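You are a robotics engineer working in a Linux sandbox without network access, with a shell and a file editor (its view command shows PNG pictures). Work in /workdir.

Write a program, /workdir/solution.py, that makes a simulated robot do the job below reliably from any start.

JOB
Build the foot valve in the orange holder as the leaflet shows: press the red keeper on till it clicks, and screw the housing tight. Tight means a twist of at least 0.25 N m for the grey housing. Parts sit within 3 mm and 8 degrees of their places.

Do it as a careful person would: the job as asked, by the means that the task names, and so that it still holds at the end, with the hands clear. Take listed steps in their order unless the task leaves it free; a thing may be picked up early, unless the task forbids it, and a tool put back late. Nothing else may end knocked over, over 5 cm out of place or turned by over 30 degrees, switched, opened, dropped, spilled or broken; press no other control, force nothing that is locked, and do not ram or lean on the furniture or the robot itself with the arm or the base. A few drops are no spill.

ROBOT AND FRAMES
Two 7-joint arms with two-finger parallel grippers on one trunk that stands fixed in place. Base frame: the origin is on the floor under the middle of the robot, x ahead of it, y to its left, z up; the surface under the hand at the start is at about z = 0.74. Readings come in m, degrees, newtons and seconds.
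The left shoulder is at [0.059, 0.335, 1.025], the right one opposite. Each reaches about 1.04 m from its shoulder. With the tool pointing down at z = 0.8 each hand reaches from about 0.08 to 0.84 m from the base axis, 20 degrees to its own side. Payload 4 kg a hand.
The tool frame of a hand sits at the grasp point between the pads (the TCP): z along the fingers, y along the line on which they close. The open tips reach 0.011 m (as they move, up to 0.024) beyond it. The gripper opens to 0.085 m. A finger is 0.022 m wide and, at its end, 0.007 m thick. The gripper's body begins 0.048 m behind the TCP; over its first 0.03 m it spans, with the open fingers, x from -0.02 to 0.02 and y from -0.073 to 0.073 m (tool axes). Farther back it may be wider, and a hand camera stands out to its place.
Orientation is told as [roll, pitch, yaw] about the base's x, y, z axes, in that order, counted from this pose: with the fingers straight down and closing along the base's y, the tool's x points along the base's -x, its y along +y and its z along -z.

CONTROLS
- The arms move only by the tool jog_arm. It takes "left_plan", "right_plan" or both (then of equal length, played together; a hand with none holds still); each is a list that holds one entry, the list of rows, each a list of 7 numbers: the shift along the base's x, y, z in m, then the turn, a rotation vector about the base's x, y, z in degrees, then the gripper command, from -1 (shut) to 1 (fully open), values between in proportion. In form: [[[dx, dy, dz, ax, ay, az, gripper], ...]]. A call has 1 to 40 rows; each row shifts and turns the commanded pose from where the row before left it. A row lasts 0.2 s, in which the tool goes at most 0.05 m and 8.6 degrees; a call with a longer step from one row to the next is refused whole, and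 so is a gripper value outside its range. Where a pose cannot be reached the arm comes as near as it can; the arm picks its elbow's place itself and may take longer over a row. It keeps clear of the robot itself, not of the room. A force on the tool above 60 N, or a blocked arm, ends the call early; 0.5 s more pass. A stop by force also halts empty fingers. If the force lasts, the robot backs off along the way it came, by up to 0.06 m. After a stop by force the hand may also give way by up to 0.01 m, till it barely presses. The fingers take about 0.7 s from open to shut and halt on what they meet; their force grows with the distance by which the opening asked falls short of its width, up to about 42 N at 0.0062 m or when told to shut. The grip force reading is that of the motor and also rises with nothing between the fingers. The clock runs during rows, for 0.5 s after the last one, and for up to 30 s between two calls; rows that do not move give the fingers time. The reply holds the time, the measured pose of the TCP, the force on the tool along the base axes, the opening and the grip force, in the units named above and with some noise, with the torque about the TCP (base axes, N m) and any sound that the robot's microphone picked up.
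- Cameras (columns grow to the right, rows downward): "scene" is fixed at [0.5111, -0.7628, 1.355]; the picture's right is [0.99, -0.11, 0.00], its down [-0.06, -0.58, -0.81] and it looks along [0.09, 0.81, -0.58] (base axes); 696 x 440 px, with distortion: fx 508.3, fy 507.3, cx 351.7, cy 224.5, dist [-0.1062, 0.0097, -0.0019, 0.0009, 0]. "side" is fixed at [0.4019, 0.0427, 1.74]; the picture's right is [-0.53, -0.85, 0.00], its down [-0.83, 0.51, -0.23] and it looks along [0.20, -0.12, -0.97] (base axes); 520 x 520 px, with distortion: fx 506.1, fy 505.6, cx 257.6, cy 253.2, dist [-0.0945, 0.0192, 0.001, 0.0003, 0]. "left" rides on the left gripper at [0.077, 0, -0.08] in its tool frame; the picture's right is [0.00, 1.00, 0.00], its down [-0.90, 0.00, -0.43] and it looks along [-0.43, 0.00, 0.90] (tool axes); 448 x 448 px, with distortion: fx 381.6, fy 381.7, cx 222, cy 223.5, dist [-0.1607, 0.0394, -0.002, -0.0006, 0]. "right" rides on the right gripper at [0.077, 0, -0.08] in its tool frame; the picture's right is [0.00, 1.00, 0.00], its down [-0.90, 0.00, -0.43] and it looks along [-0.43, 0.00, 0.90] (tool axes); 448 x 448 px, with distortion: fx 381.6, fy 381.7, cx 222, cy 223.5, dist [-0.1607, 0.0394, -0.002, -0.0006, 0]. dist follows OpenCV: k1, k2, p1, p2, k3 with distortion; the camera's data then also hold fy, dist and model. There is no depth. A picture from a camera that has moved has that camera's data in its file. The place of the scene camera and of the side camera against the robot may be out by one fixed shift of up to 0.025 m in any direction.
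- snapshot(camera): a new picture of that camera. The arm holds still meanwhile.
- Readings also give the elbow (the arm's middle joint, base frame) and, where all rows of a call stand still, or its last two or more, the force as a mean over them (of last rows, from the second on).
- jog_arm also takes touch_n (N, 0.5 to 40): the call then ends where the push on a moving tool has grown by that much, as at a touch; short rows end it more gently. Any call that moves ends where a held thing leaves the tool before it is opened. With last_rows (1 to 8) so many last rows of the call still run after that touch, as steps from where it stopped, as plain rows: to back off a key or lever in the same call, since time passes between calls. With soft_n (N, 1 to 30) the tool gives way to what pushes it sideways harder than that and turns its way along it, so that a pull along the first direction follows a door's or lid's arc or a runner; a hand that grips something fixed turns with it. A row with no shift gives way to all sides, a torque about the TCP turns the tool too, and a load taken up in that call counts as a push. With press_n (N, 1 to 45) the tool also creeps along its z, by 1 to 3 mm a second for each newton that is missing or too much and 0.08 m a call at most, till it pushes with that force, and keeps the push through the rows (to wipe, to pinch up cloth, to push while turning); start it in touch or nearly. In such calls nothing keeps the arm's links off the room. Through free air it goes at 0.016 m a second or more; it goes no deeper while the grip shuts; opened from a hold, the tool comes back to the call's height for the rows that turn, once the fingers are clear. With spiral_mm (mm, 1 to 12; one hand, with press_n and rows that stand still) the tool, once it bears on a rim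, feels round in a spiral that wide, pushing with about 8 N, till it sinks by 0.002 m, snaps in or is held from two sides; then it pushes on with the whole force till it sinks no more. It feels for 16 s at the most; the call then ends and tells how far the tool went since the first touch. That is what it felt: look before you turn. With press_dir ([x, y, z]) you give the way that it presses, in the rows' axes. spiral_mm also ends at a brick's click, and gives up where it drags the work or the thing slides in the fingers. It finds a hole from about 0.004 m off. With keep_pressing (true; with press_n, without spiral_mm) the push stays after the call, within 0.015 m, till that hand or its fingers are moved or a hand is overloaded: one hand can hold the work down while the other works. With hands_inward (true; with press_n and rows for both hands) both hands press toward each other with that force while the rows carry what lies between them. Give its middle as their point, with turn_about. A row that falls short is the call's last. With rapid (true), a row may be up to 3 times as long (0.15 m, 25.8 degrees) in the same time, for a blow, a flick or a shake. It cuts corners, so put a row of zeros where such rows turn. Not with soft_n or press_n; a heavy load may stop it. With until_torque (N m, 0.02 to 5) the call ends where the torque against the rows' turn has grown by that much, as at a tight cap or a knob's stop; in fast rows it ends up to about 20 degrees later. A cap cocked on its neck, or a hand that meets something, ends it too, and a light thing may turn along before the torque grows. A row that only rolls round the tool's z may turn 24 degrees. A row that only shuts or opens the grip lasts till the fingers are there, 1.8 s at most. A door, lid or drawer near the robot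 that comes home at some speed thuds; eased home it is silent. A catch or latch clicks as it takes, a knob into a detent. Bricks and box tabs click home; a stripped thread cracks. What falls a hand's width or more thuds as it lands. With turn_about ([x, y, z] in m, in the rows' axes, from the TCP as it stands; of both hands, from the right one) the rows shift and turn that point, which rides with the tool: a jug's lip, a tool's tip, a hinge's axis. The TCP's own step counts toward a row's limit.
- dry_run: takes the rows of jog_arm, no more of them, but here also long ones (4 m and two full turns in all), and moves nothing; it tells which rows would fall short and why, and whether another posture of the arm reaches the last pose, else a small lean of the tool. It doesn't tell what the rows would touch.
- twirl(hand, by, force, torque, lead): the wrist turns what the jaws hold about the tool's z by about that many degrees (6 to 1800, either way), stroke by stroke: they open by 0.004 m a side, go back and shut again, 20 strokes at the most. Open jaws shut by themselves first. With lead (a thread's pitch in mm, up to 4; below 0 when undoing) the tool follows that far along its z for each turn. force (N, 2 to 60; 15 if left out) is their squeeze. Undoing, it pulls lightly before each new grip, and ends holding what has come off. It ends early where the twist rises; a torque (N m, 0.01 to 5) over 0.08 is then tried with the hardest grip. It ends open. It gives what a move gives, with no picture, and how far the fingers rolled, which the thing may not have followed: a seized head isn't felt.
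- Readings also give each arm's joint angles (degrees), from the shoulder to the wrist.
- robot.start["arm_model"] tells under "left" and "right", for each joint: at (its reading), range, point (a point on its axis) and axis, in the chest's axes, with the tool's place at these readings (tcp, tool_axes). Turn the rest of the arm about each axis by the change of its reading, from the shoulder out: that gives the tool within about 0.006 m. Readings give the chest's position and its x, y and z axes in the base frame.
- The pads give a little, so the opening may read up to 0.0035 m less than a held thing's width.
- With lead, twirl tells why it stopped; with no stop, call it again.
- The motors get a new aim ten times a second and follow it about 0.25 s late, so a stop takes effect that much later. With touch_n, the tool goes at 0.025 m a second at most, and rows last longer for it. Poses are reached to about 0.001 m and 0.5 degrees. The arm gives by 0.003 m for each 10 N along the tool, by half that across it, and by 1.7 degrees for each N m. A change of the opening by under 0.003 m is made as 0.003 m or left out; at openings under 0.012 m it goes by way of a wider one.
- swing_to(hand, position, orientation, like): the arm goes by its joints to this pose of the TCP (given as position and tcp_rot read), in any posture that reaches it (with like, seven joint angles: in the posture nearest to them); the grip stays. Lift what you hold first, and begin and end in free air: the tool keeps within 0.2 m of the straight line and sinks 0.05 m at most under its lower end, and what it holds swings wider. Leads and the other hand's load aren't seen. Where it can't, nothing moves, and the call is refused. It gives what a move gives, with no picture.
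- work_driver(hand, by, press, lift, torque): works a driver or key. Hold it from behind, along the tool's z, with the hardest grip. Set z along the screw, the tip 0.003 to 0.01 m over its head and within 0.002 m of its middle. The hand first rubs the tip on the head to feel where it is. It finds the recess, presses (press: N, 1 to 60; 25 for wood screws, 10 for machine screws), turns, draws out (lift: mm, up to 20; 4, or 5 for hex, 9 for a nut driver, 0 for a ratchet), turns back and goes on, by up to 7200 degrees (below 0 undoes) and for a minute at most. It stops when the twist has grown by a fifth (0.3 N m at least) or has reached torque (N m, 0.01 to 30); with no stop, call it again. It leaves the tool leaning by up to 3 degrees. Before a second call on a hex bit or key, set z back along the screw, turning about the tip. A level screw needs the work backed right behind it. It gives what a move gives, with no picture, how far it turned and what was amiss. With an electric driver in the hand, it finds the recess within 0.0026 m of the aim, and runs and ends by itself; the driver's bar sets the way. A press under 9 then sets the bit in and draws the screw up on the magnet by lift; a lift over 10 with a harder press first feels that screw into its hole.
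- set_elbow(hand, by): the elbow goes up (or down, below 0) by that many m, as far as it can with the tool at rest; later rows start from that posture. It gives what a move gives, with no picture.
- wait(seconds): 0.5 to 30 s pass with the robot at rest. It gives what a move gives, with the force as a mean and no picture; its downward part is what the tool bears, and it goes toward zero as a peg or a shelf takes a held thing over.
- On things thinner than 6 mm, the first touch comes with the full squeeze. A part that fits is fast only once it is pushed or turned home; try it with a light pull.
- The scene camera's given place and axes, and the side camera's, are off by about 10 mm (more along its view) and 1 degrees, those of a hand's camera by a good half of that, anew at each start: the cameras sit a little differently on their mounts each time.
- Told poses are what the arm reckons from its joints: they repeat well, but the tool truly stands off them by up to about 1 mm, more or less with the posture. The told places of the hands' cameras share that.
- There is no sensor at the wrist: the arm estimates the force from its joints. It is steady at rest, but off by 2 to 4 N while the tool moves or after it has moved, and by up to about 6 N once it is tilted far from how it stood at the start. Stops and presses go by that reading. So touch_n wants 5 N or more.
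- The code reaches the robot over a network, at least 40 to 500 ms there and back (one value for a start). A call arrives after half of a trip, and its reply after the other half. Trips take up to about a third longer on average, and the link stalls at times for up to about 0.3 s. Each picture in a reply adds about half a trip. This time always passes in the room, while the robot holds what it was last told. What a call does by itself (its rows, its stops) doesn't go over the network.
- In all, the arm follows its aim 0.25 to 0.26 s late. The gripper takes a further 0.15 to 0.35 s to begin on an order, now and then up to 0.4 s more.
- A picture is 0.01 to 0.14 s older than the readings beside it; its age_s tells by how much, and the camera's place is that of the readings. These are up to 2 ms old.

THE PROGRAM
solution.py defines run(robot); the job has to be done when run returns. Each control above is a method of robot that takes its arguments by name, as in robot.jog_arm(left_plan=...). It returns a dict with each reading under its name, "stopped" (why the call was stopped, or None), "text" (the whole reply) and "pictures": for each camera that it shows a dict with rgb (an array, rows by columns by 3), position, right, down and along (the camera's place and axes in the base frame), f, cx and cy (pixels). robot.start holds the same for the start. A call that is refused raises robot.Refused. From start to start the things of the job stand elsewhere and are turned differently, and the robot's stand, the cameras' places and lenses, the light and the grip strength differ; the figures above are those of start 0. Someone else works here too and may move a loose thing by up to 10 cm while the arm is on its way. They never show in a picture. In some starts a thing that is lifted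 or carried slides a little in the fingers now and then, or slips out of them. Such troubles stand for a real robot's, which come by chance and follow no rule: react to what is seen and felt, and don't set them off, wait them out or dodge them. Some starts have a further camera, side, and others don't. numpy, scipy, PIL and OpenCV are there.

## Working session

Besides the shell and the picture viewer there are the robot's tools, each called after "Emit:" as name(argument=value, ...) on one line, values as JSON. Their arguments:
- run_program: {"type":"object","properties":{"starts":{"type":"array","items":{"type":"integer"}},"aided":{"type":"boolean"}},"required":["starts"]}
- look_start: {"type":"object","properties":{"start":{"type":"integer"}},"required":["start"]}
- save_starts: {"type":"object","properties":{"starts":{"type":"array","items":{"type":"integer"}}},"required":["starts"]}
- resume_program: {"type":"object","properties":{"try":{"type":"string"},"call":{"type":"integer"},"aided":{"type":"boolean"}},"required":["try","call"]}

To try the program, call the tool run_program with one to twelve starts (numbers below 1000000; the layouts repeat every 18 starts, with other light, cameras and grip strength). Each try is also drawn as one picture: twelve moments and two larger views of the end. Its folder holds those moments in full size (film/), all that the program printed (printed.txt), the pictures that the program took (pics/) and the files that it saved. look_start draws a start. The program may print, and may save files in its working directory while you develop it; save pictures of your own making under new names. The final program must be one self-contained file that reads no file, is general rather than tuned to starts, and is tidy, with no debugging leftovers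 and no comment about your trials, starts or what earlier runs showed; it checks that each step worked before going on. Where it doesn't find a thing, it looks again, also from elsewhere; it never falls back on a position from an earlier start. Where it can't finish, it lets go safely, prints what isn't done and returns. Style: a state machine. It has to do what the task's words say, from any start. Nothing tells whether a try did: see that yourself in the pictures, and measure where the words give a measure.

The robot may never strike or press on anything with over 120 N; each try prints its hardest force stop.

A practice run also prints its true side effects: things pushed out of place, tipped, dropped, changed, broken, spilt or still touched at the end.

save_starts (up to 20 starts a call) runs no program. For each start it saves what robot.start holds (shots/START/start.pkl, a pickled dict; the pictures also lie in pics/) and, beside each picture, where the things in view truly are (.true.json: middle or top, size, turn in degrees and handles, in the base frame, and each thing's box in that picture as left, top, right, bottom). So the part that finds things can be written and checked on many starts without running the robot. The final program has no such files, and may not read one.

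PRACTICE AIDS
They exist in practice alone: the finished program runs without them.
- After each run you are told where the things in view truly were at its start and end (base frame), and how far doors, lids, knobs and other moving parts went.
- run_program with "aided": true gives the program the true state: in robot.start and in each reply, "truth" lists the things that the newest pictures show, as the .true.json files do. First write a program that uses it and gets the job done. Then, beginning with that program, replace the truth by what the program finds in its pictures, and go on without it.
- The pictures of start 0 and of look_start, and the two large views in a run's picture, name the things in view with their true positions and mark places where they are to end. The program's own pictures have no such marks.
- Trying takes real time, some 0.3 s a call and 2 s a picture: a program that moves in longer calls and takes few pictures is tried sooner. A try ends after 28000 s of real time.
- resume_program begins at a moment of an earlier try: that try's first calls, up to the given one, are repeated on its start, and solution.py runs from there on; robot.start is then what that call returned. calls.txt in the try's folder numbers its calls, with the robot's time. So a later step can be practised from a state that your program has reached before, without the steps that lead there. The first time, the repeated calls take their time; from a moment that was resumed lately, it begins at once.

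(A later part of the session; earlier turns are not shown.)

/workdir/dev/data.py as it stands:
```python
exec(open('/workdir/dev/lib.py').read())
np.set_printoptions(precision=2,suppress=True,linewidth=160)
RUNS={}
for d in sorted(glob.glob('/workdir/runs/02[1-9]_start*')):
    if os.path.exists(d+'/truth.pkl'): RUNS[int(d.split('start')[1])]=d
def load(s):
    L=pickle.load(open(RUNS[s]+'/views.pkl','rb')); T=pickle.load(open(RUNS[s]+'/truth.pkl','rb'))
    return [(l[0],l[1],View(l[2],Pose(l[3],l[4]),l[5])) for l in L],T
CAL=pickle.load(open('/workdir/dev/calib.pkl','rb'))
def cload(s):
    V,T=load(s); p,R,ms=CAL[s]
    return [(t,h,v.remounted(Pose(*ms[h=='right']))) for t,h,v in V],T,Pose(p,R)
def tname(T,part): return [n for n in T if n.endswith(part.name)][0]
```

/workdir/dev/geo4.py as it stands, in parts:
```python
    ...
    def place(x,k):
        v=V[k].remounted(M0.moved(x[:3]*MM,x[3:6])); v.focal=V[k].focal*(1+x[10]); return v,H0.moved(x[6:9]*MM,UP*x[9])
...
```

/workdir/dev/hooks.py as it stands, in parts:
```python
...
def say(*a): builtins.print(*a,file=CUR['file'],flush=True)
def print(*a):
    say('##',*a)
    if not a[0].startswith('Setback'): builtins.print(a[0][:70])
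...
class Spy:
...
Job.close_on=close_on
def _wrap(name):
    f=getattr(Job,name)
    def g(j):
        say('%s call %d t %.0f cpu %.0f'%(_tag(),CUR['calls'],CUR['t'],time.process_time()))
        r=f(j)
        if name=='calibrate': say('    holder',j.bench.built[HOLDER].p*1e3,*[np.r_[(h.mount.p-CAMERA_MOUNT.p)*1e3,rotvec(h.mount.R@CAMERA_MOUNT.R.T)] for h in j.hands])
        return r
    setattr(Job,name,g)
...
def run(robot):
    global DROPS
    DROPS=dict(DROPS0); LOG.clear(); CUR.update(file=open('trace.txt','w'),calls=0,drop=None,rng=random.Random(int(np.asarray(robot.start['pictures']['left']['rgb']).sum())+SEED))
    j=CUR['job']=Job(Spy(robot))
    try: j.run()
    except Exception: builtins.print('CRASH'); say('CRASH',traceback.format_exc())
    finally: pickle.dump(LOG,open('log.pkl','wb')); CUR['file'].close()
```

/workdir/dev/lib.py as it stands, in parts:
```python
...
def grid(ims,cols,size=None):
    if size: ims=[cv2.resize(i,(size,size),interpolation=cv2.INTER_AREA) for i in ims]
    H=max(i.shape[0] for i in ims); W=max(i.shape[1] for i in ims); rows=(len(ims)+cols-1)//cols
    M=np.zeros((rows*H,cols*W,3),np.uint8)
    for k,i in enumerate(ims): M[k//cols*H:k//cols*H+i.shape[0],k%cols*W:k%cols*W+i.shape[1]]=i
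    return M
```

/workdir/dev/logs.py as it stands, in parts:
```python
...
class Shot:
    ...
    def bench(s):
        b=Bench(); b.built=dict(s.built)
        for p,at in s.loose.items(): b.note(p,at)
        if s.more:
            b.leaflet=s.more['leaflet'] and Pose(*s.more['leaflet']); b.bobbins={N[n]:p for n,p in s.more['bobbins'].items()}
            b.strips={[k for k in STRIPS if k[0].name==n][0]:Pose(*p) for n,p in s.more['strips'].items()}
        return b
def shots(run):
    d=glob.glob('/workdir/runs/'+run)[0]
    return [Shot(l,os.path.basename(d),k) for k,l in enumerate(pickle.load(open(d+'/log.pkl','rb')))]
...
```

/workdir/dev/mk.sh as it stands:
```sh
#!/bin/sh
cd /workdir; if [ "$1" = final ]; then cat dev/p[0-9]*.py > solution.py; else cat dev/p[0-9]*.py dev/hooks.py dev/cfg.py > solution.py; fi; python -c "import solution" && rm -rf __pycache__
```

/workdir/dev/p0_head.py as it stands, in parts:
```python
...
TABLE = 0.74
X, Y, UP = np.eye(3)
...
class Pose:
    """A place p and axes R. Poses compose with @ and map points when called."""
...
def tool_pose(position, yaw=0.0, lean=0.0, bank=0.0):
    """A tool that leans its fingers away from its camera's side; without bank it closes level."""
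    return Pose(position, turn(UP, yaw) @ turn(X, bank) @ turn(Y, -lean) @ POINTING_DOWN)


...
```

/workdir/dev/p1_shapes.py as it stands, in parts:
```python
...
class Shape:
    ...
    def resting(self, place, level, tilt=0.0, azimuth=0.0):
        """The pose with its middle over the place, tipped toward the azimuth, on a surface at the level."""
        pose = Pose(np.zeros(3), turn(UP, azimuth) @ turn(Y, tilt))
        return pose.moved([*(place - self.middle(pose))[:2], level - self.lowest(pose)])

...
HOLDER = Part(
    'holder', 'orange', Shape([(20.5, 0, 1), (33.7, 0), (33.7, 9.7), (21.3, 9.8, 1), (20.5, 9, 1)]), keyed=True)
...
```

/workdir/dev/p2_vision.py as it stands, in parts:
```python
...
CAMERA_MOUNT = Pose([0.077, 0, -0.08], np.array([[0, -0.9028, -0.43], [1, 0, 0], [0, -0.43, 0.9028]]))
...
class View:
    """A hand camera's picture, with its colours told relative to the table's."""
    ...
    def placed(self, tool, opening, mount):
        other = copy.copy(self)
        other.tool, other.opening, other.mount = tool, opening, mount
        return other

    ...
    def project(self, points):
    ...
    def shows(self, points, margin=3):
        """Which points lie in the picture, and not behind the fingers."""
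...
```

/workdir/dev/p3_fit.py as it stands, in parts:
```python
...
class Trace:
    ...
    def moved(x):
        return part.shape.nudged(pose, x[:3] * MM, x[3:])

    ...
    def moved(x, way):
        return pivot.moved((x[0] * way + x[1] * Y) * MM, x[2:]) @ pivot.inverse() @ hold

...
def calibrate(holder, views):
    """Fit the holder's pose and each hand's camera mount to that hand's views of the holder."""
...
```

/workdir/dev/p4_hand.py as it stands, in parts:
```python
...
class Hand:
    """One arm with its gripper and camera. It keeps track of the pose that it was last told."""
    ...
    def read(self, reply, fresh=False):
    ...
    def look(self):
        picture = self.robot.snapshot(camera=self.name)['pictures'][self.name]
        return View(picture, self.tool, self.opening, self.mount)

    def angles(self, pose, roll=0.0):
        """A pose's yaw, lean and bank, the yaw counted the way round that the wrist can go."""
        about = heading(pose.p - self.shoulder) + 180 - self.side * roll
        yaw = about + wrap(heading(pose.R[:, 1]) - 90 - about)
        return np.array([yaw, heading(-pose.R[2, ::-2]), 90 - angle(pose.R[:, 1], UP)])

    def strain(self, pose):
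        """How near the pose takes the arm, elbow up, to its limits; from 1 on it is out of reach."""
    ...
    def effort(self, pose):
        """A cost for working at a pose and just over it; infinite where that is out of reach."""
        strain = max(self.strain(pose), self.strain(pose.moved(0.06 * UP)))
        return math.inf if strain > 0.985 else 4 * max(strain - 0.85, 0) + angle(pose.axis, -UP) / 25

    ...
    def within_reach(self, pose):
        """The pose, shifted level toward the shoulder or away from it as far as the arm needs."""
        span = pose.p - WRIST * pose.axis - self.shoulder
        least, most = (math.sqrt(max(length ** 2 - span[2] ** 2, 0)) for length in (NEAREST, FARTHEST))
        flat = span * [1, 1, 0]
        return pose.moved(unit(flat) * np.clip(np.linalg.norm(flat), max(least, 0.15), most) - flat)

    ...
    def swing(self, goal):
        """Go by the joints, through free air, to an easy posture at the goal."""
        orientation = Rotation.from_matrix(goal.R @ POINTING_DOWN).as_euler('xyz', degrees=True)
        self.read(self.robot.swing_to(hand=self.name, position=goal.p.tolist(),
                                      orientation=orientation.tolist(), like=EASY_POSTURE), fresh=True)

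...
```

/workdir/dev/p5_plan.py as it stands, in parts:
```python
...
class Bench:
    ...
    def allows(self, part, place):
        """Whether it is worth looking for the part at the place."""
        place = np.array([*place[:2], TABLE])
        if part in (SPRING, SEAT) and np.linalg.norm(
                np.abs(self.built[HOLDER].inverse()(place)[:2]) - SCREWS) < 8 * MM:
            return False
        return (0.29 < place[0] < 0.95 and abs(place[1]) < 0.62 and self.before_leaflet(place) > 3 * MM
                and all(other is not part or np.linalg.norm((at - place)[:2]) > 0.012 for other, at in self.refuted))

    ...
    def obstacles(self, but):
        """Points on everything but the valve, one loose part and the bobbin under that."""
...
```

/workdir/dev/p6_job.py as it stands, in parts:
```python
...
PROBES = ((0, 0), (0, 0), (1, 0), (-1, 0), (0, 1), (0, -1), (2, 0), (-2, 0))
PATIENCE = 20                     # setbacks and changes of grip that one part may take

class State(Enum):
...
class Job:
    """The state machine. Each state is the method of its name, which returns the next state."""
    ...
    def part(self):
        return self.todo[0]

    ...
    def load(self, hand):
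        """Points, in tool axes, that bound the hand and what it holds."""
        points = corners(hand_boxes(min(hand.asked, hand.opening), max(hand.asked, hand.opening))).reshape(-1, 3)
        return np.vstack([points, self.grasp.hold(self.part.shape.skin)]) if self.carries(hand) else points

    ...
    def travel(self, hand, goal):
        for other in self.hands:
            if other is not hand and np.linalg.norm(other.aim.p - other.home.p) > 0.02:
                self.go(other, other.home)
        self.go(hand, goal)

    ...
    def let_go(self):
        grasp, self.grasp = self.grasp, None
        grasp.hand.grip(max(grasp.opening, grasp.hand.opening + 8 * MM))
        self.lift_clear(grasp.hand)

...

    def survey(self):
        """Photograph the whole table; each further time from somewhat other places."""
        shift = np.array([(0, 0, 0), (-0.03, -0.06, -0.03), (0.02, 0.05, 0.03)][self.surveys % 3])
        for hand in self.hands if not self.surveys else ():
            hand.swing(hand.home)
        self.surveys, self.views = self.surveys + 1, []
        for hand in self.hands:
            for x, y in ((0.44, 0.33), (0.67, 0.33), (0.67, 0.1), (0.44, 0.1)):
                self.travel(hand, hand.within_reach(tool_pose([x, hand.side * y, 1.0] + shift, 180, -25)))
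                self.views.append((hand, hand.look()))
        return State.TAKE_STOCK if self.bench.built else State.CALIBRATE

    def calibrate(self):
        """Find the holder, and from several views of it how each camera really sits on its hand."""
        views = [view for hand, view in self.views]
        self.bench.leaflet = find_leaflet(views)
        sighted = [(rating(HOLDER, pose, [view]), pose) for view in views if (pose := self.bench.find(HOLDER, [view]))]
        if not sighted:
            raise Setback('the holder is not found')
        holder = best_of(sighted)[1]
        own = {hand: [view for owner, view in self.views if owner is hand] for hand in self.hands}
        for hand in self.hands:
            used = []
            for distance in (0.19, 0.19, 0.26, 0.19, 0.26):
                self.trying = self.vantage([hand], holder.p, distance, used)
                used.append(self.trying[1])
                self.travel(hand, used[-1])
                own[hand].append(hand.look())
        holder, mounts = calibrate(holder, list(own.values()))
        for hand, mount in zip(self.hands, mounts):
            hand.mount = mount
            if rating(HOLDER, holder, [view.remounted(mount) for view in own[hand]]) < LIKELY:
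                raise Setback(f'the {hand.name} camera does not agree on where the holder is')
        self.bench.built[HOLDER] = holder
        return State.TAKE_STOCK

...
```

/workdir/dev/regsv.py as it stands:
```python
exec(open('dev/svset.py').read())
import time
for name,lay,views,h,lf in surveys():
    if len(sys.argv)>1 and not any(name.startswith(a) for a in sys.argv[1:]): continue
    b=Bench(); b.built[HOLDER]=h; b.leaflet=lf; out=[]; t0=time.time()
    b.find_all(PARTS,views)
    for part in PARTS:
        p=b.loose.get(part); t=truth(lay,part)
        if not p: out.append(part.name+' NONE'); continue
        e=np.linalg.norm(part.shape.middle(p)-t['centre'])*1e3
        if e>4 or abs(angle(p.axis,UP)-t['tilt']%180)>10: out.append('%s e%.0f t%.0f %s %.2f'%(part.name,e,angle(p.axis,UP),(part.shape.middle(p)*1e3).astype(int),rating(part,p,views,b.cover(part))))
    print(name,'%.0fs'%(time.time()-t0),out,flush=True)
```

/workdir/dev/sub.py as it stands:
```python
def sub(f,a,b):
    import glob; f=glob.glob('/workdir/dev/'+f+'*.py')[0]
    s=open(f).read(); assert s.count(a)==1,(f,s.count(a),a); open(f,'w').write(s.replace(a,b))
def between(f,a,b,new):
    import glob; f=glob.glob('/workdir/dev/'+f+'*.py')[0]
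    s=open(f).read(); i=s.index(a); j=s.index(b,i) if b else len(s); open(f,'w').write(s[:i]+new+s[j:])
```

View /workdir/pics/a1.png

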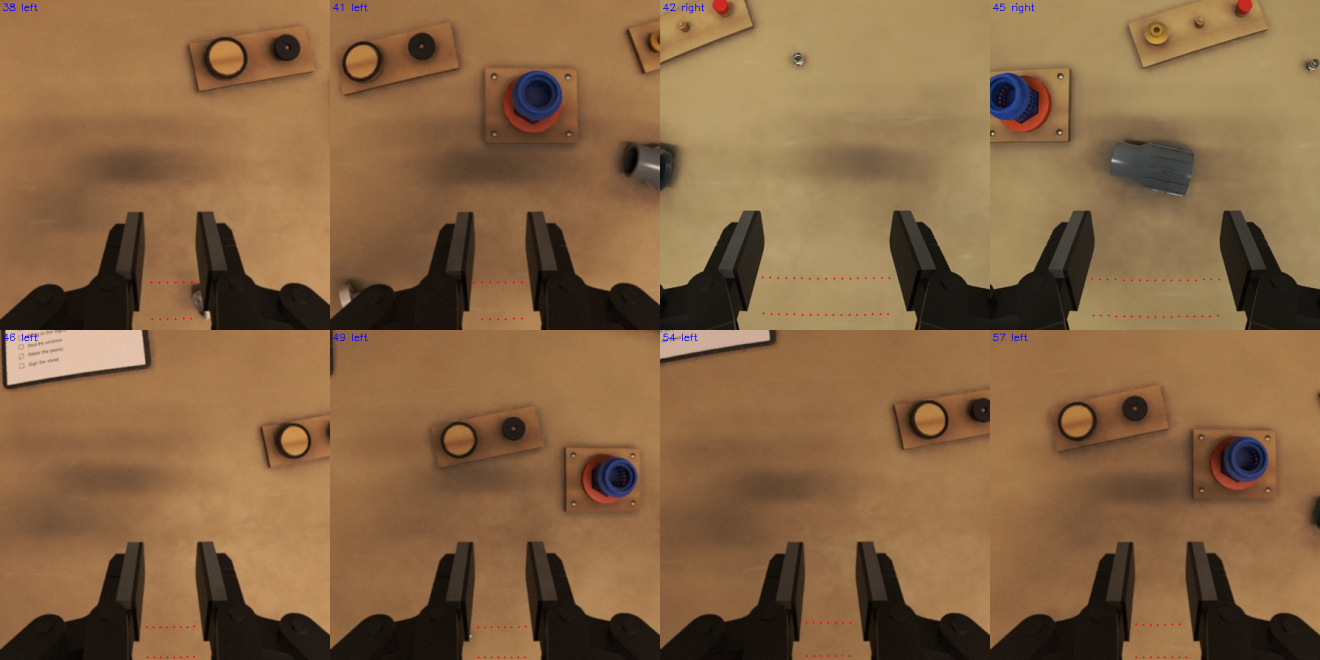

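```bash
cd /workdir; cat > /tmp/a.py <<'E'
exec(open('/workdir/dev/logs.py').read())
S=shots('032_start229'); v0=S[38].view
class R: start=pickle.load(open('shots/0/start.pkl','rb'))
H=[Hand(R,n) for n in('left','right')]
def cov(st,shift=(0,0,0),op=0.03):
    xs=np.arange(0.16,0.96,.02); ys=np.arange(.74,-.75,-.02)
    P=np.array([[x,y,TABLE+.01] for x in xs[::-1] for y in ys]); n=np.zeros(len(P),int)
    for h in H:
        for x,y,l in st:
            t=h.within_reach(tool_pose(np.array([x,h.side*y,1.0])+shift,180,l))
            if h.side>0: print(x,y,l,'strain %.2f'%h.strain(t),end='; ')
            v=v0.placed(t,op,CAMERA_MOUNT); ok=np.ones(len(P),bool)
            for d in ((.015,0,0),(-.015,0,0),(0,.015,0),(0,-.015,0)): ok&=v.shows(P+d)
            n+=ok
    print()
    for x,row in zip(xs[::-1],n.reshape(len(xs),-1)): print('%.2f'%x,''.join('.123456789'[k] for k in row))
main=[(0.44,0.33,-25),(0.67,0.33,-25),(0.67,0.1,-25),(0.44,0.1,-25)]
cov(main+[(0.36,0.08,0),(0.36,0.28,0),(0.36,0.48,0),(0.46,0.52,-25),(0.67,0.52,-25)])
# table edge from the start pictures
for k in (0,1,2,3,4,5,6,7):
    st=pickle.load(open('shots/%d/start.pkl'%k,'rb')); print(k,list(st['pictures']),st['chest position'])
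E
python /tmp/a.py
```

```text
0.44 0.33 -25 strain 0.75; 0.67 0.33 -25 strain 0.55; 0.67 0.1 -25 strain 0.41; 0.44 0.1 -25 strain 0.52; 0.36 0.08 0 strain 0.22; 0.36 0.28 0 strain 0.39; 0.36 0.48 0 strain 0.29; 0.46 0.52 -25 strain 0.60; 0.67 0.52 -25 strain 0.44; 
0.94 ...........................................................................
0.92 ...........................................................................
0.90 .1111111111222222222222222222222222222222221222222222222222222222111111111.
0.88 .1111111111222222222222222222222222222222221222222222222222222222111111111.
0.86 .1111111111222222222222222222222222222222221222222222222222222222111111111.
0.84 .1111111111222222222222222222221222222222221222222222222222222221111111111.
0.82 .1111111111222222222222222222221222222222221222222222222222222221111111111.
0.80 .1111111111222222222222222222221222222222221222222222222222222221111111111.
0.78 .1111111111222222222222222222221222222222221222222222222222222221111111111.
0.76 .1111111111222222222222222222221222222222221222222222222222222221111111111.
0.74 .1111111111222222222222222222221222222222221222222222222222222221111111111.
0.72 .1111111111222222222222222222221222222222221222222222222222222221111111111.
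0.70 .2211111111222222222332222222221222222222221222222222332222222221111111122.
0.68 .2222222222433333333333322222332332222222331322222233333333333443222222222.
0.66 .2222221112443333333443333443333443334333442333443333443333333443111222222.
0.64 .2222211112443322333443333333333443332333442333333333443332233443111122222.
0.62 .1111111112332222222332222222222332222222332222222222332222222332111111111.
0.60 .1111111112332222222332222222222332222222332222222222332222222332111111111.
0.58 .1111111112332222222332222222222332222222332222222222332222222332111111111.
0.56 .1111111112332222223333222222222332222222332222222223333222222332111111111.
0.54 .1111111112332222223333222222222332222222332222222223333222222332111111111.
0.52 .1111111112332222222332222222222332222222332222222222332222222332111111111.
0.50 .1111111112332222223333222222222332222222332222222223333222222332111111111.
0.48 .1111111111222222222222222222221222222222221222222222222222222221111111111.
0.46 .1111221.112221332223322233222322332222233223222332223322233122211.1221111.
0.44 .1111211112332233434443234444343344344434433434444323444343322332111121111.
0.42 .....11111233223222233222343333334333233343333334322233222232233211111.....
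0.40 .....111112221122222332112222223332222222333222222211332222221222111111....
0.38 ....1111112221222222332122222223432222222343222222212332222221222111111....
0.36 ....1111112221222222332122222223432222222343222222212332222221222111111....
0.34 ....1111112221222222332122222223432222222343222222212332222221222111111....
0.32 ....11111122212222233332222222234422222223442222222233332222222221111111...
0.30 ...111111122222222223323222222244422222224442222222323322222222221111111...
0.28 ...111111111122222223323222222244422222224442222222323322222221111111111...
0.26 ...111111111122222222223222222233322222223332222222322222222221111111111...
0.24 ...1111111.11222122212233212221333321212233322221223321222122221.11111111..
0.22 ..111111....222111.111333111.1223331...1333221.111333111.111222....111111..
0.20 ..11111.....22211...1133311...22333.....33322...1133311...11222.....11111..
0.18 ............111.......111.......111.....111.......111.......111............
0.16 ............111.......111.......111.....111.......111.......111............
0 ['scene', 'right', 'left', 'side'] [0.0001, 0.0, 1.0246]
1 ['scene', 'right', 'left', 'side'] [0.0, 0.0001, 1.0247]
2 ['scene', 'right', 'left', 'side'] [-0.0001, 0.0, 1.0248]
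3 ['scene', 'right', 'left', 'side'] [0.0002, -0.0001, 1.0247]
4 ['scene', 'right', 'left', 'side'] [0.0001, 0.0, 1.0248]
5 ['scene', 'right', 'left', 'side'] [-0.0003, -0.0, 1.0248]
6 ['scene', 'right', 'left', 'side'] [0.0002, -0.0001, 1.0248]
7 ['scene', 'right', 'left', 'side'] [0.0001, 0.0, 1.0249]
```

```bash
cd /workdir; cat > /tmp/b.py <<'E'
exec(open('/workdir/dev/lib.py').read())
ims=[]
for k in (0,1,2,3,4,5,6,7,8,9,10,11):
    st=pickle.load(open('shots/%d/start.pkl'%k,'rb')); p=st['pictures']['scene']
    Rm=np.array([p['right'],p['down'],p['along']]).T
    v=View(p,Pose(p['position'],Rm),0.085,Pose(np.zeros(3)))
    xs=np.arange(1.2,0.0,-.004); ys=np.arange(.9,-.9,-.004)
    P=np.array([[[x,y,TABLE] for y in ys] for x in xs]); uv=v.project(P).astype(np.float32)
    im=cv2.remap(np.ascontiguousarray(v.rgb[...,::-1]),uv[...,0],uv[...,1],1)
    for x in (0.2,0.3): im[int((1.2-x)/.004),::4]=(0,0,255)
    for y in (-.62,.62): im[::4,int((.9-y)/.004)]=(0,0,255)
    ims.append(im)
cv2.imwrite('pics/a2.png',grid(ims,3))
E
python /tmp/b.py
```

```text
(no output)
```

View /workdir/pics/a2.png

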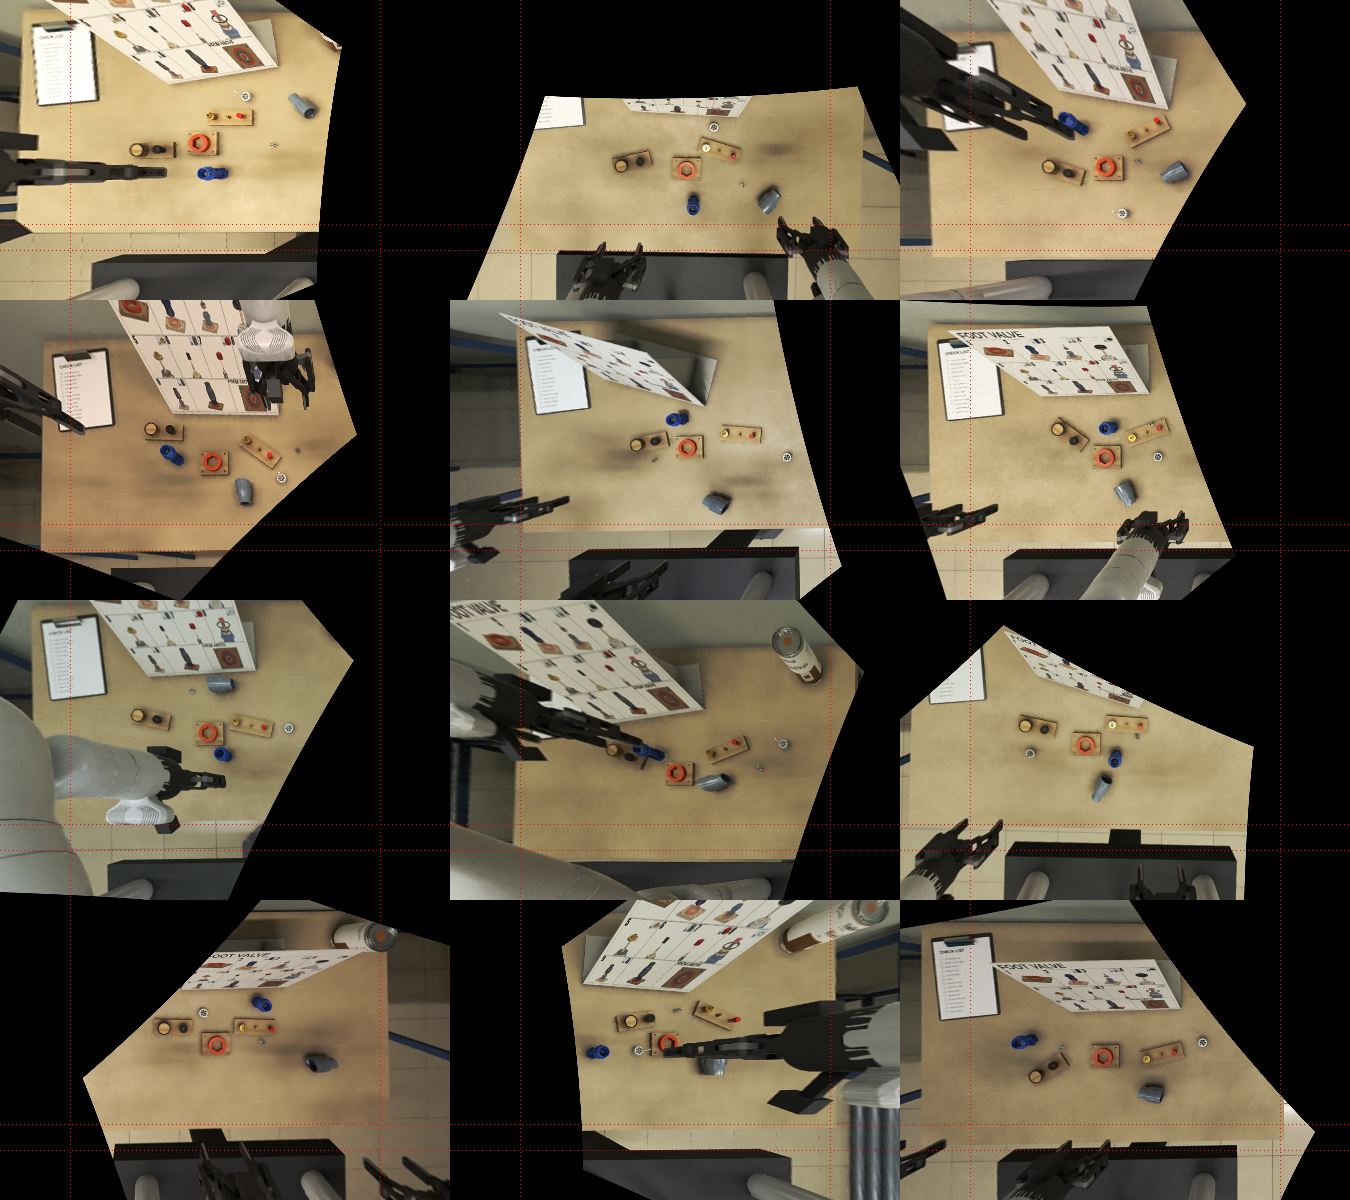

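```bash
cd /workdir; cat > /tmp/e.py <<'E'
exec(open('dev/sub.py').read())
sub('p5',"return (0.29 < place[0] < 0.95 and abs(place[1]) < 0.62 and","return (0.2 < place[0] < 0.95 and abs(place[1]) < 0.66 and")
between('p6','    def survey(self):','    def calibrate(self):','''    def survey(self):
        """Photograph the table; each further time also its outskirts, and from somewhat other places."""
        stations = STATIONS + OUTSKIRTS if self.surveys else STATIONS
        shift = np.array([(0, 0, 0), (-0.02, -0.04, -0.02), (0.02, 0.04, 0.02)][self.surveys % 3])
        for hand in self.hands:
            if self.surveys:
                self.travel(hand, hand.home)
            hand.swing(hand.home)
        self.surveys, self.views = self.surveys + 1, []
        for hand, (x, y, lean) in itertools.product(self.hands, stations):
            self.travel(hand, hand.within_reach(tool_pose([x, hand.side * y, 1.0] + shift, 180, lean)))
            self.views.append((hand, hand.look()))
        return State.TAKE_STOCK if self.bench.built else State.CALIBRATE

''')
sub('p6',"PATIENCE = 20 ","""STATIONS = ((0.44, 0.33, -25), (0.67, 0.33, -25), (0.67, 0.1, -25), (0.44, 0.1, -25))      # x, y and lean
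OUTSKIRTS = ((0.36, 0.08, 0), (0.36, 0.28, 0), (0.36, 0.48, 0), (0.46, 0.52, -25), (0.67, 0.52, -25))
PATIENCE = 20 """)
E
python /tmp/e.py; sh dev/mk.sh; cat dev/svset.py; timeout 550 python dev/regsv.py 031 2>&1 | tail -15
```

```text
exec(open('/workdir/dev/data.py').read())
exec(open('/workdir/dev/logs.py').read().split('\n',1)[1])
K=pickle.load(open('/workdir/dev/known.pkl','rb'))
exec(open('/workdir/dev/layouts.py').read().split("if __name__")[0])
def true_pose(part,t):
    lv=t['foot_top_z'][0]; lv=min([TABLE,STRIP_TOP,BOBBIN_TOP],key=lambda l:abs(l-lv))
    return part.shape.resting(np.array(t['centre']),lv,t['tilt']%180,t['yaw']+30*part.keyed+90*(part is SPRING))
def surveys():
    """(name, layout, views, holder, leaflet)"""
    for s in sorted(RUNS):
        if s in CAL and s in K:
            V,T,h=cload(s); yield str(s),s%18,[v for t,_,v in V if t!='x'][:8],h,Pose(*K[s][1])
    for r in runs('02[5-9]*')+runs('0[3-9]*'):
        S=shots(r); m={s.hand:Pose(*s._m) for s in S}; s=int(r.split('start')[1])
        if len(S)>19:
            lf=S[19].bench().leaflet or ([Pose(*K[k][1]) for k in K if k%18==s%18]+[None])[0]
            yield r,s%18,[x.view.remounted(m[x.hand]) for x in S[:8]],S[19].built[HOLDER],lf
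def truth(lay,part): return [t for n,t in LAY[lay].items() if n.endswith(part.name)][0]
031_start209 24s []
031_start210 20s []
031_start211 22s []
031_start212 22s []
031_start213 25s []
031_start214 24s ['keeper e4 t0 [ 664 -214  763] 1.02']
031_start215 21s []
031_start216 22s []
031_start217 14s []
031_start218 19s []
031_start221 21s []
031_start222 23s []
```

```bash
cd /workdir; cat > /tmp/e.py <<'E'
s=open('dev/hooks.py').read()
s=s.replace("def _wrap(name):","""_insert=Job.insert
def insert(j):
    name=j.part.name; r=CUR['rng']
    if STRAY.get(name,0)>0 and CUR['stray'] and r.random()<STRAY[name]:
        STRAY[name]=0; g=j.grasp; h=g.hand
        for _ in range(50):
            xy=[r.uniform(.30,.36),r.uniform(-.55,.55)] if r.random()<.65 else [r.uniform(.35,.62),r.choice((-1,1))*r.uniform(.48,.58)]
            t=tool_pose([*xy,.8],180+r.uniform(-40,40),h.angles(h.aim)[1]); t=t.moved(UP*(TABLE+.008-t(j.load(h))[:,2].min()))
            if h.effort(t)<math.inf and np.hypot(*(j.bench.obstacles(None)-t.p)[:,:2].T).min()>.09:
                j.travel(h,t); j.let_go(); say('    FORCED stray',t.p*1e3); j.detours+=1
                j.bench.loose[j.part]=j.part.shape.resting(j.bench.built[HOLDER].p-.07*X,TABLE)
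                return State.LOCATE
    return _insert(j)
Job.insert=insert
def _wrap(name):""")
s=s.replace("    global DROPS\n","    global DROPS,STRAY\n    STRAY=dict(STRAY0); CUR['stray']=True\n")
open('dev/hooks.py','w').write(s)
E
python /tmp/e.py; echo "DROPS0={}; SEED=0; STRAY0={'disc':.5,'flange':.5,'spring':.5,'keeper':.5,'housing':.3}" > dev/cfg.py; sh dev/mk.sh
```

```text
(no output)
```

Emit:
run_program(starts=[229,0,4,6,8,3,2,11], aided=true)

```text
start 229: the program ran to its end; ended at 1382 s after 730 calls; force stops 0; side effects: none; picture: runs/033_start229/film.png
truly, at the start (base frame, m): blue strainer middle [0.39, -0.032, 0.769], turned 90.0 degrees; stemmed seat middle [0.62, -0.02, 0.764], turned 158.0 degrees; rubber disc middle [0.586, 0.128, 0.761], turned -79.0 degrees; brass flange middle [0.598, -0.16, 0.764], turned -71.0 degrees; steel spring middle [0.57, -0.357, 0.747], turned 163.0 degrees; black o-ring middle [0.571, 0.202, 0.761], turned -79.0 degrees; red keeper middle [0.634, -0.264, 0.764], turned -71.0 degrees; grey housing middle [0.444, -0.154, 0.766], turned 78.0 degrees; short bobbin strip middle [0.579, 0.165, 0.751], turned -79.0 degrees; long bobbin strip middle [0.616, -0.212, 0.751], turned -71.0 degrees; foot valve leaflet middle [0.851, -0.089, 0.873], turned -99.0 degrees
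truly, at the end (base frame, m): blue strainer middle [0.518, 0.0, 0.779], turned 88.0 degrees; stemmed seat middle [0.518, 0.001, 0.826], turned 152.0 degrees; rubber disc middle [0.518, 0.001, 0.816], turned -20.0 degrees; brass flange middle [0.518, 0.001, 0.824], turned -54.0 degrees; black o-ring middle [0.518, 0.0, 0.798], turned -81.0 degrees; red keeper middle [0.518, 0.001, 0.85], turned -69.0 degrees; grey housing middle [0.518, 0.0, 0.842], turned 178.0 degrees
The foot valve is built: the keeper has clicked and the housing is tig

start 0: the program ran to its end; ended at 1835 s after 1087 calls; force stops 4, the hardest at 65 N; side effects: fv body is still touched; picture: runs/033_start0/film.png
truly, at the start (base frame, m): blue strainer middle [0.503, -0.02, 0.769], turned 80.0 degrees; stemmed seat middle [0.798, -0.114, 0.764], turned 73.0 degrees; rubber disc middle [0.592, 0.197, 0.761], turned -88.0 degrees; brass flange middle [0.718, 0.003, 0.764], turned -89.0 degrees; steel spring middle [0.613, -0.216, 0.747], turned -152.0 degrees; black o-ring middle [0.59, 0.271, 0.761], turned -88.0 degrees; red keeper middle [0.719, -0.107, 0.764], turned -89.0 degrees; grey housing middle [0.758, -0.338, 0.766], turned 47.0 degrees; short bobbin strip middle [0.591, 0.234, 0.751], turned -88.0 degrees; long bobbin strip middle [0.719, -0.052, 0.751], turned -89.0 degrees
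truly, at the end (base frame, m): blue strainer middle [0.362, 0.48, 0.892], turned 100.0 degrees; stemmed seat middle [0.363, 0.48, 0.939], turned 69.0 degrees; rubber disc middle [0.363, 0.48, 0.93], turned -87.0 degrees; brass flange middle [0.363, 0.48, 0.937], turned -87.0 degrees; steel spring middle [0.364, 0.48, 0.95], turned 29.0 degrees; black o-ring middle [0.362, 0.48, 0.911], turned -83.0 degrees; red keeper middle [0.363, 0.48, 0.963], turned 89.0 degrees; grey housing middle [0.362, 0.48, 0.958], turned -120.0 degrees; short bobbin strip middle [0.591, 0.234, 0.751], turned -88.0 degrees
Not done: housing

start 4: the program ran to its end; ended at 706 s after 367 calls; force stops 0; side effects: none; picture: runs/033_start4/film.png
truly, at the start (base frame, m): blue strainer middle [0.732, -0.026, 0.769], turned -24.0 degrees; stemmed seat middle [0.573, -0.444, 0.764], turned -112.0 degrees; rubber disc middle [0.646, 0.075, 0.761], turned -80.0 degrees; brass flange middle [0.673, -0.202, 0.764], turned -96.0 degrees; steel spring middle [0.568, 0.091, 0.747], turned 66.0 degrees; black o-ring middle [0.633, 0.149, 0.761], turned -80.0 degrees; red keeper middle [0.662, -0.312, 0.764], turned -96.0 degrees; grey housing middle [0.398, -0.164, 0.766], turned 64.0 degrees; short bobbin strip middle [0.64, 0.112, 0.751], turned -80.0 degrees; long bobbin strip middle [0.667, -0.257, 0.751], turned -96.0 degrees; foot valve leaflet middle [0.932, 0.059, 0.873], turned -106.0 degrees
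truly, at the end (base frame, m): blue strainer middle [0.618, -0.05, 0.779], turned -32.0 degrees; stemmed seat middle [0.618, -0.049, 0.826], turned -119.0 degrees; rubber disc middle [0.618, -0.049, 0.816], turned 37.0 degrees; brass flange middle [0.617, -0.049, 0.824], turned -98.0 degrees; black o-ring middle [0.618, -0.05, 0.798], turned -81.0 degrees; red keeper middle [0.618, -0.049, 0.85], turned -90.0 degrees; grey housing middle [0.618, -0.05, 0.842], turned -167.0 degrees
The foot valve is built: the keeper has clicked and the housing is tig

start 6: the program ran to its end; ended at 898 s after 606 calls; force stops 0; side effects: none; picture: runs/033_start6/film.png
truly, at the start (base frame, m): blue strainer middle [0.58, -0.014, 0.769], turned 107.0 degrees; stemmed seat middle [0.683, -0.26, 0.764], turned 1.0 degrees; rubber disc middle [0.721, 0.243, 0.761], turned -103.0 degrees; brass flange middle [0.708, -0.059, 0.764], turned -103.0 degrees; steel spring middle [0.837, 0.119, 0.747], turned 81.0 degrees; black o-ring middle [0.738, 0.316, 0.761], turned -103.0 degrees; red keeper middle [0.684, -0.166, 0.764], turned -103.0 degrees; grey housing middle [0.849, -0.009, 0.766], turned -89.0 degrees; long bobbin strip middle [0.696, -0.113, 0.751], turned -103.0 degrees; short bobbin strip middle [0.73, 0.279, 0.751], turned -103.0 degrees
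truly, at the end (base frame, m): blue strainer middle [0.668, 0.05, 0.779], turned 90.0 degrees; stemmed seat middle [0.669, 0.051, 0.826], turned 30.0 degrees; rubber disc middle [0.669, 0.051, 0.816], turned 0.0 degrees; brass flange middle [0.669, 0.051, 0.824], turned -71.0 degrees; steel spring middle [0.335, -0.281, 0.746], turned 128.0 degrees; black o-ring middle [0.738, 0.316, 0.761], turned -103.0 degrees; red keeper middle [0.684, -0.166, 0.764], turned -103.0 degrees; grey housing middle [0.849, -0.009, 0.766], turned -89.0 degrees
Not done: spring, keeper, o-ring, housing

start 8: the program ran to its end; ended at 1262 s after 659 calls; force stops 0; side effects: none; picture: runs/033_start8/film.png
truly, at the start (base frame, m): blue strainer middle [0.576, 0.031, 0.769], turned 48.0 degrees; stemmed seat middle [0.578, 0.368, 0.764], turned 45.0 degrees; rubber disc middle [0.676, 0.31, 0.761], turned -101.0 degrees; brass flange middle [0.703, 0.047, 0.764], turned -93.0 degrees; steel spring middle [0.652, -0.051, 0.746], turned 88.0 degrees; black o-ring middle [0.69, 0.384, 0.761], turned -101.0 degrees; red keeper middle [0.698, -0.062, 0.764], turned -93.0 degrees; grey housing middle [0.457, 0.082, 0.766], turned 152.0 degrees; short bobbin strip middle [0.683, 0.347, 0.751], turned -101.0 degrees; long bobbin strip middle [0.7, -0.008, 0.751], turned -93.0 degrees
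truly, at the end (base frame, m): blue strainer middle [0.618, 0.15, 0.779], turned 31.0 degrees; stemmed seat middle [0.618, 0.15, 0.826], turned 52.0 degrees; rubber disc middle [0.619, 0.15, 0.816], turned -102.0 degrees; brass flange middle [0.619, 0.15, 0.824], turned -66.0 degrees; steel spring middle [0.619, 0.15, 0.836], turned 137.0 degrees; black o-ring middle [0.618, 0.15, 0.798], turned -101.0 degrees; red keeper middle [0.618, 0.15, 0.85], turned 153.0 degrees; grey housing middle [0.618, 0.15, 0.842], turned -64.0 degrees; short bobbin strip middle [0.683, 0.347, 0.751], turned -101.0 degrees
The foot valve is built: the keeper has clicked and the housing is tig

start 3: the program ran to its end; ended at 927 s after 523 calls; force stops 0; side effects: none; picture: runs/033_start3/film.png
truly, at the start (base frame, m): blue strainer middle [0.586, 0.196, 0.769], turned -28.0 degrees; stemmed seat middle [0.503, -0.214, 0.764], turned 127.0 degrees; rubber disc middle [0.694, 0.212, 0.761], turned -93.0 degrees; brass flange middle [0.65, -0.085, 0.764], turned -127.0 degrees; steel spring middle [0.615, -0.278, 0.747], turned 53.0 degrees; black o-ring middle [0.698, 0.287, 0.761], turned -93.0 degrees; red keeper middle [0.584, -0.173, 0.764], turned -127.0 degrees; grey housing middle [0.442, -0.075, 0.766], turned -173.0 degrees; long bobbin strip middle [0.617, -0.129, 0.751], turned -127.0 degrees; short bobbin strip middle [0.696, 0.25, 0.751], turned -93.0 degrees; foot valve leaflet middle [0.86, 0.003, 0.873], turned -92.0 degrees
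truly, at the end (base frame, m): blue strainer middle [0.568, 0.05, 0.779], turned -30.0 degrees; stemmed seat middle [0.569, 0.05, 0.826], turned 120.0 degrees; rubber disc middle [0.569, 0.05, 0.816], turned -92.0 degrees; brass flange middle [0.569, 0.05, 0.824], turned -114.0 degrees; steel spring middle [0.569, 0.049, 0.836], turned 30.0 degrees; black o-ring middle [0.568, 0.051, 0.798], turned -79.0 degrees; red keeper middle [0.569, 0.05, 0.85], turned -127.0 degrees; grey housing middle [0.568, 0.05, 0.842], turned 53.0 degrees
The foot valve is built: the keeper has clicked and the housing is tig

start 2: the program ran to its end; ended at 1040 s after 616 calls; force stops 0; side effects: none; picture: runs/033_start2/film.png
truly, at the start (base frame, m): blue strainer middle [0.667, 0.15, 0.769], turned 146.0 degrees; stemmed seat middle [0.346, -0.003, 0.764], turned -121.0 degrees; rubber disc middle [0.493, 0.186, 0.761], turned -108.0 degrees; brass flange middle [0.634, -0.049, 0.764], turned -64.0 degrees; steel spring middle [0.545, -0.06, 0.747], turned -175.0 degrees; black o-ring middle [0.517, 0.257, 0.761], turned -108.0 degrees; red keeper middle [0.683, -0.148, 0.764], turned -64.0 degrees; grey housing middle [0.491, -0.212, 0.766], turned 118.0 degrees; short bobbin strip middle [0.505, 0.222, 0.751], turned -108.0 degrees; long bobbin strip middle [0.659, -0.099, 0.751], turned -64.0 degrees
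truly, at the end (base frame, m): blue strainer middle [0.518, 0.05, 0.779], turned 149.0 degrees; stemmed seat middle [0.518, 0.05, 0.826], turned -122.0 degrees; rubber disc middle [0.518, 0.05, 0.816], turned -90.0 degrees; brass flange middle [0.518, 0.05, 0.824], turned -64.0 degrees; steel spring middle [0.519, 0.049, 0.836], turned 167.0 degrees; black o-ring middle [0.518, 0.05, 0.798], turned -110.0 degrees; red keeper middle [0.518, 0.05, 0.85], turned -25.0 degrees; grey housing middle [0.518, 0.05, 0.842], turned -69.0 degrees; short bobbin strip middle [0.505, 0.222, 0.751], turned -108.0 degrees
The foot valve is built: the keeper has clicked and the housing is tig

start 11: the program ran to its end; ended at 1027 s after 519 calls; force stops 0; side effects: none; picture: runs/033_start11/film.png
truly, at the start (base frame, m): blue strainer middle [0.635, 0.331, 0.769], turned -128.0 degrees; stemmed seat middle [0.621, -0.327, 0.764], turned 116.0 degrees; rubber disc middle [0.539, 0.236, 0.761], turned -58.0 degrees; brass flange middle [0.561, -0.115, 0.764], turned -77.0 degrees; steel spring middle [0.605, 0.215, 0.747], turned 19.0 degrees; black o-ring middle [0.499, 0.299, 0.761], turned -58.0 degrees; red keeper middle [0.587, -0.222, 0.764], turned -77.0 degrees; grey housing middle [0.43, -0.134, 0.766], turned 79.0 degrees; short bobbin strip middle [0.519, 0.268, 0.751], turned -58.0 degrees; long bobbin strip middle [0.574, -0.169, 0.751], turned -77.0 degrees; foot valve leaflet middle [0.843, -0.029, 0.873], turned -89.0 degrees
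truly, at the end (base frame, m): blue strainer middle [0.568, 0.05, 0.779], turned -150.0 degrees; stemmed seat middle [0.568, 0.05, 0.826], turned 117.0 degrees; rubber disc middle [0.568, 0.05, 0.816], turned -58.0 degrees; brass flange middle [0.568, 0.05, 0.824], turned -85.0 degrees; steel spring middle [0.568, 0.049, 0.836], turned -130.0 degrees; black o-ring middle [0.568, 0.049, 0.798], turned -59.0 degrees; red keeper middle [0.568, 0.05, 0.85], turned -77.0 degrees; grey housing middle [0.568, 0.05, 0.842], turned -65.0 degrees; short bobbin strip middle [0.519, 0.268, 0.751], turned -58.0 degrees
The foot valve is built: the keeper has clicked and the housing is tig
```

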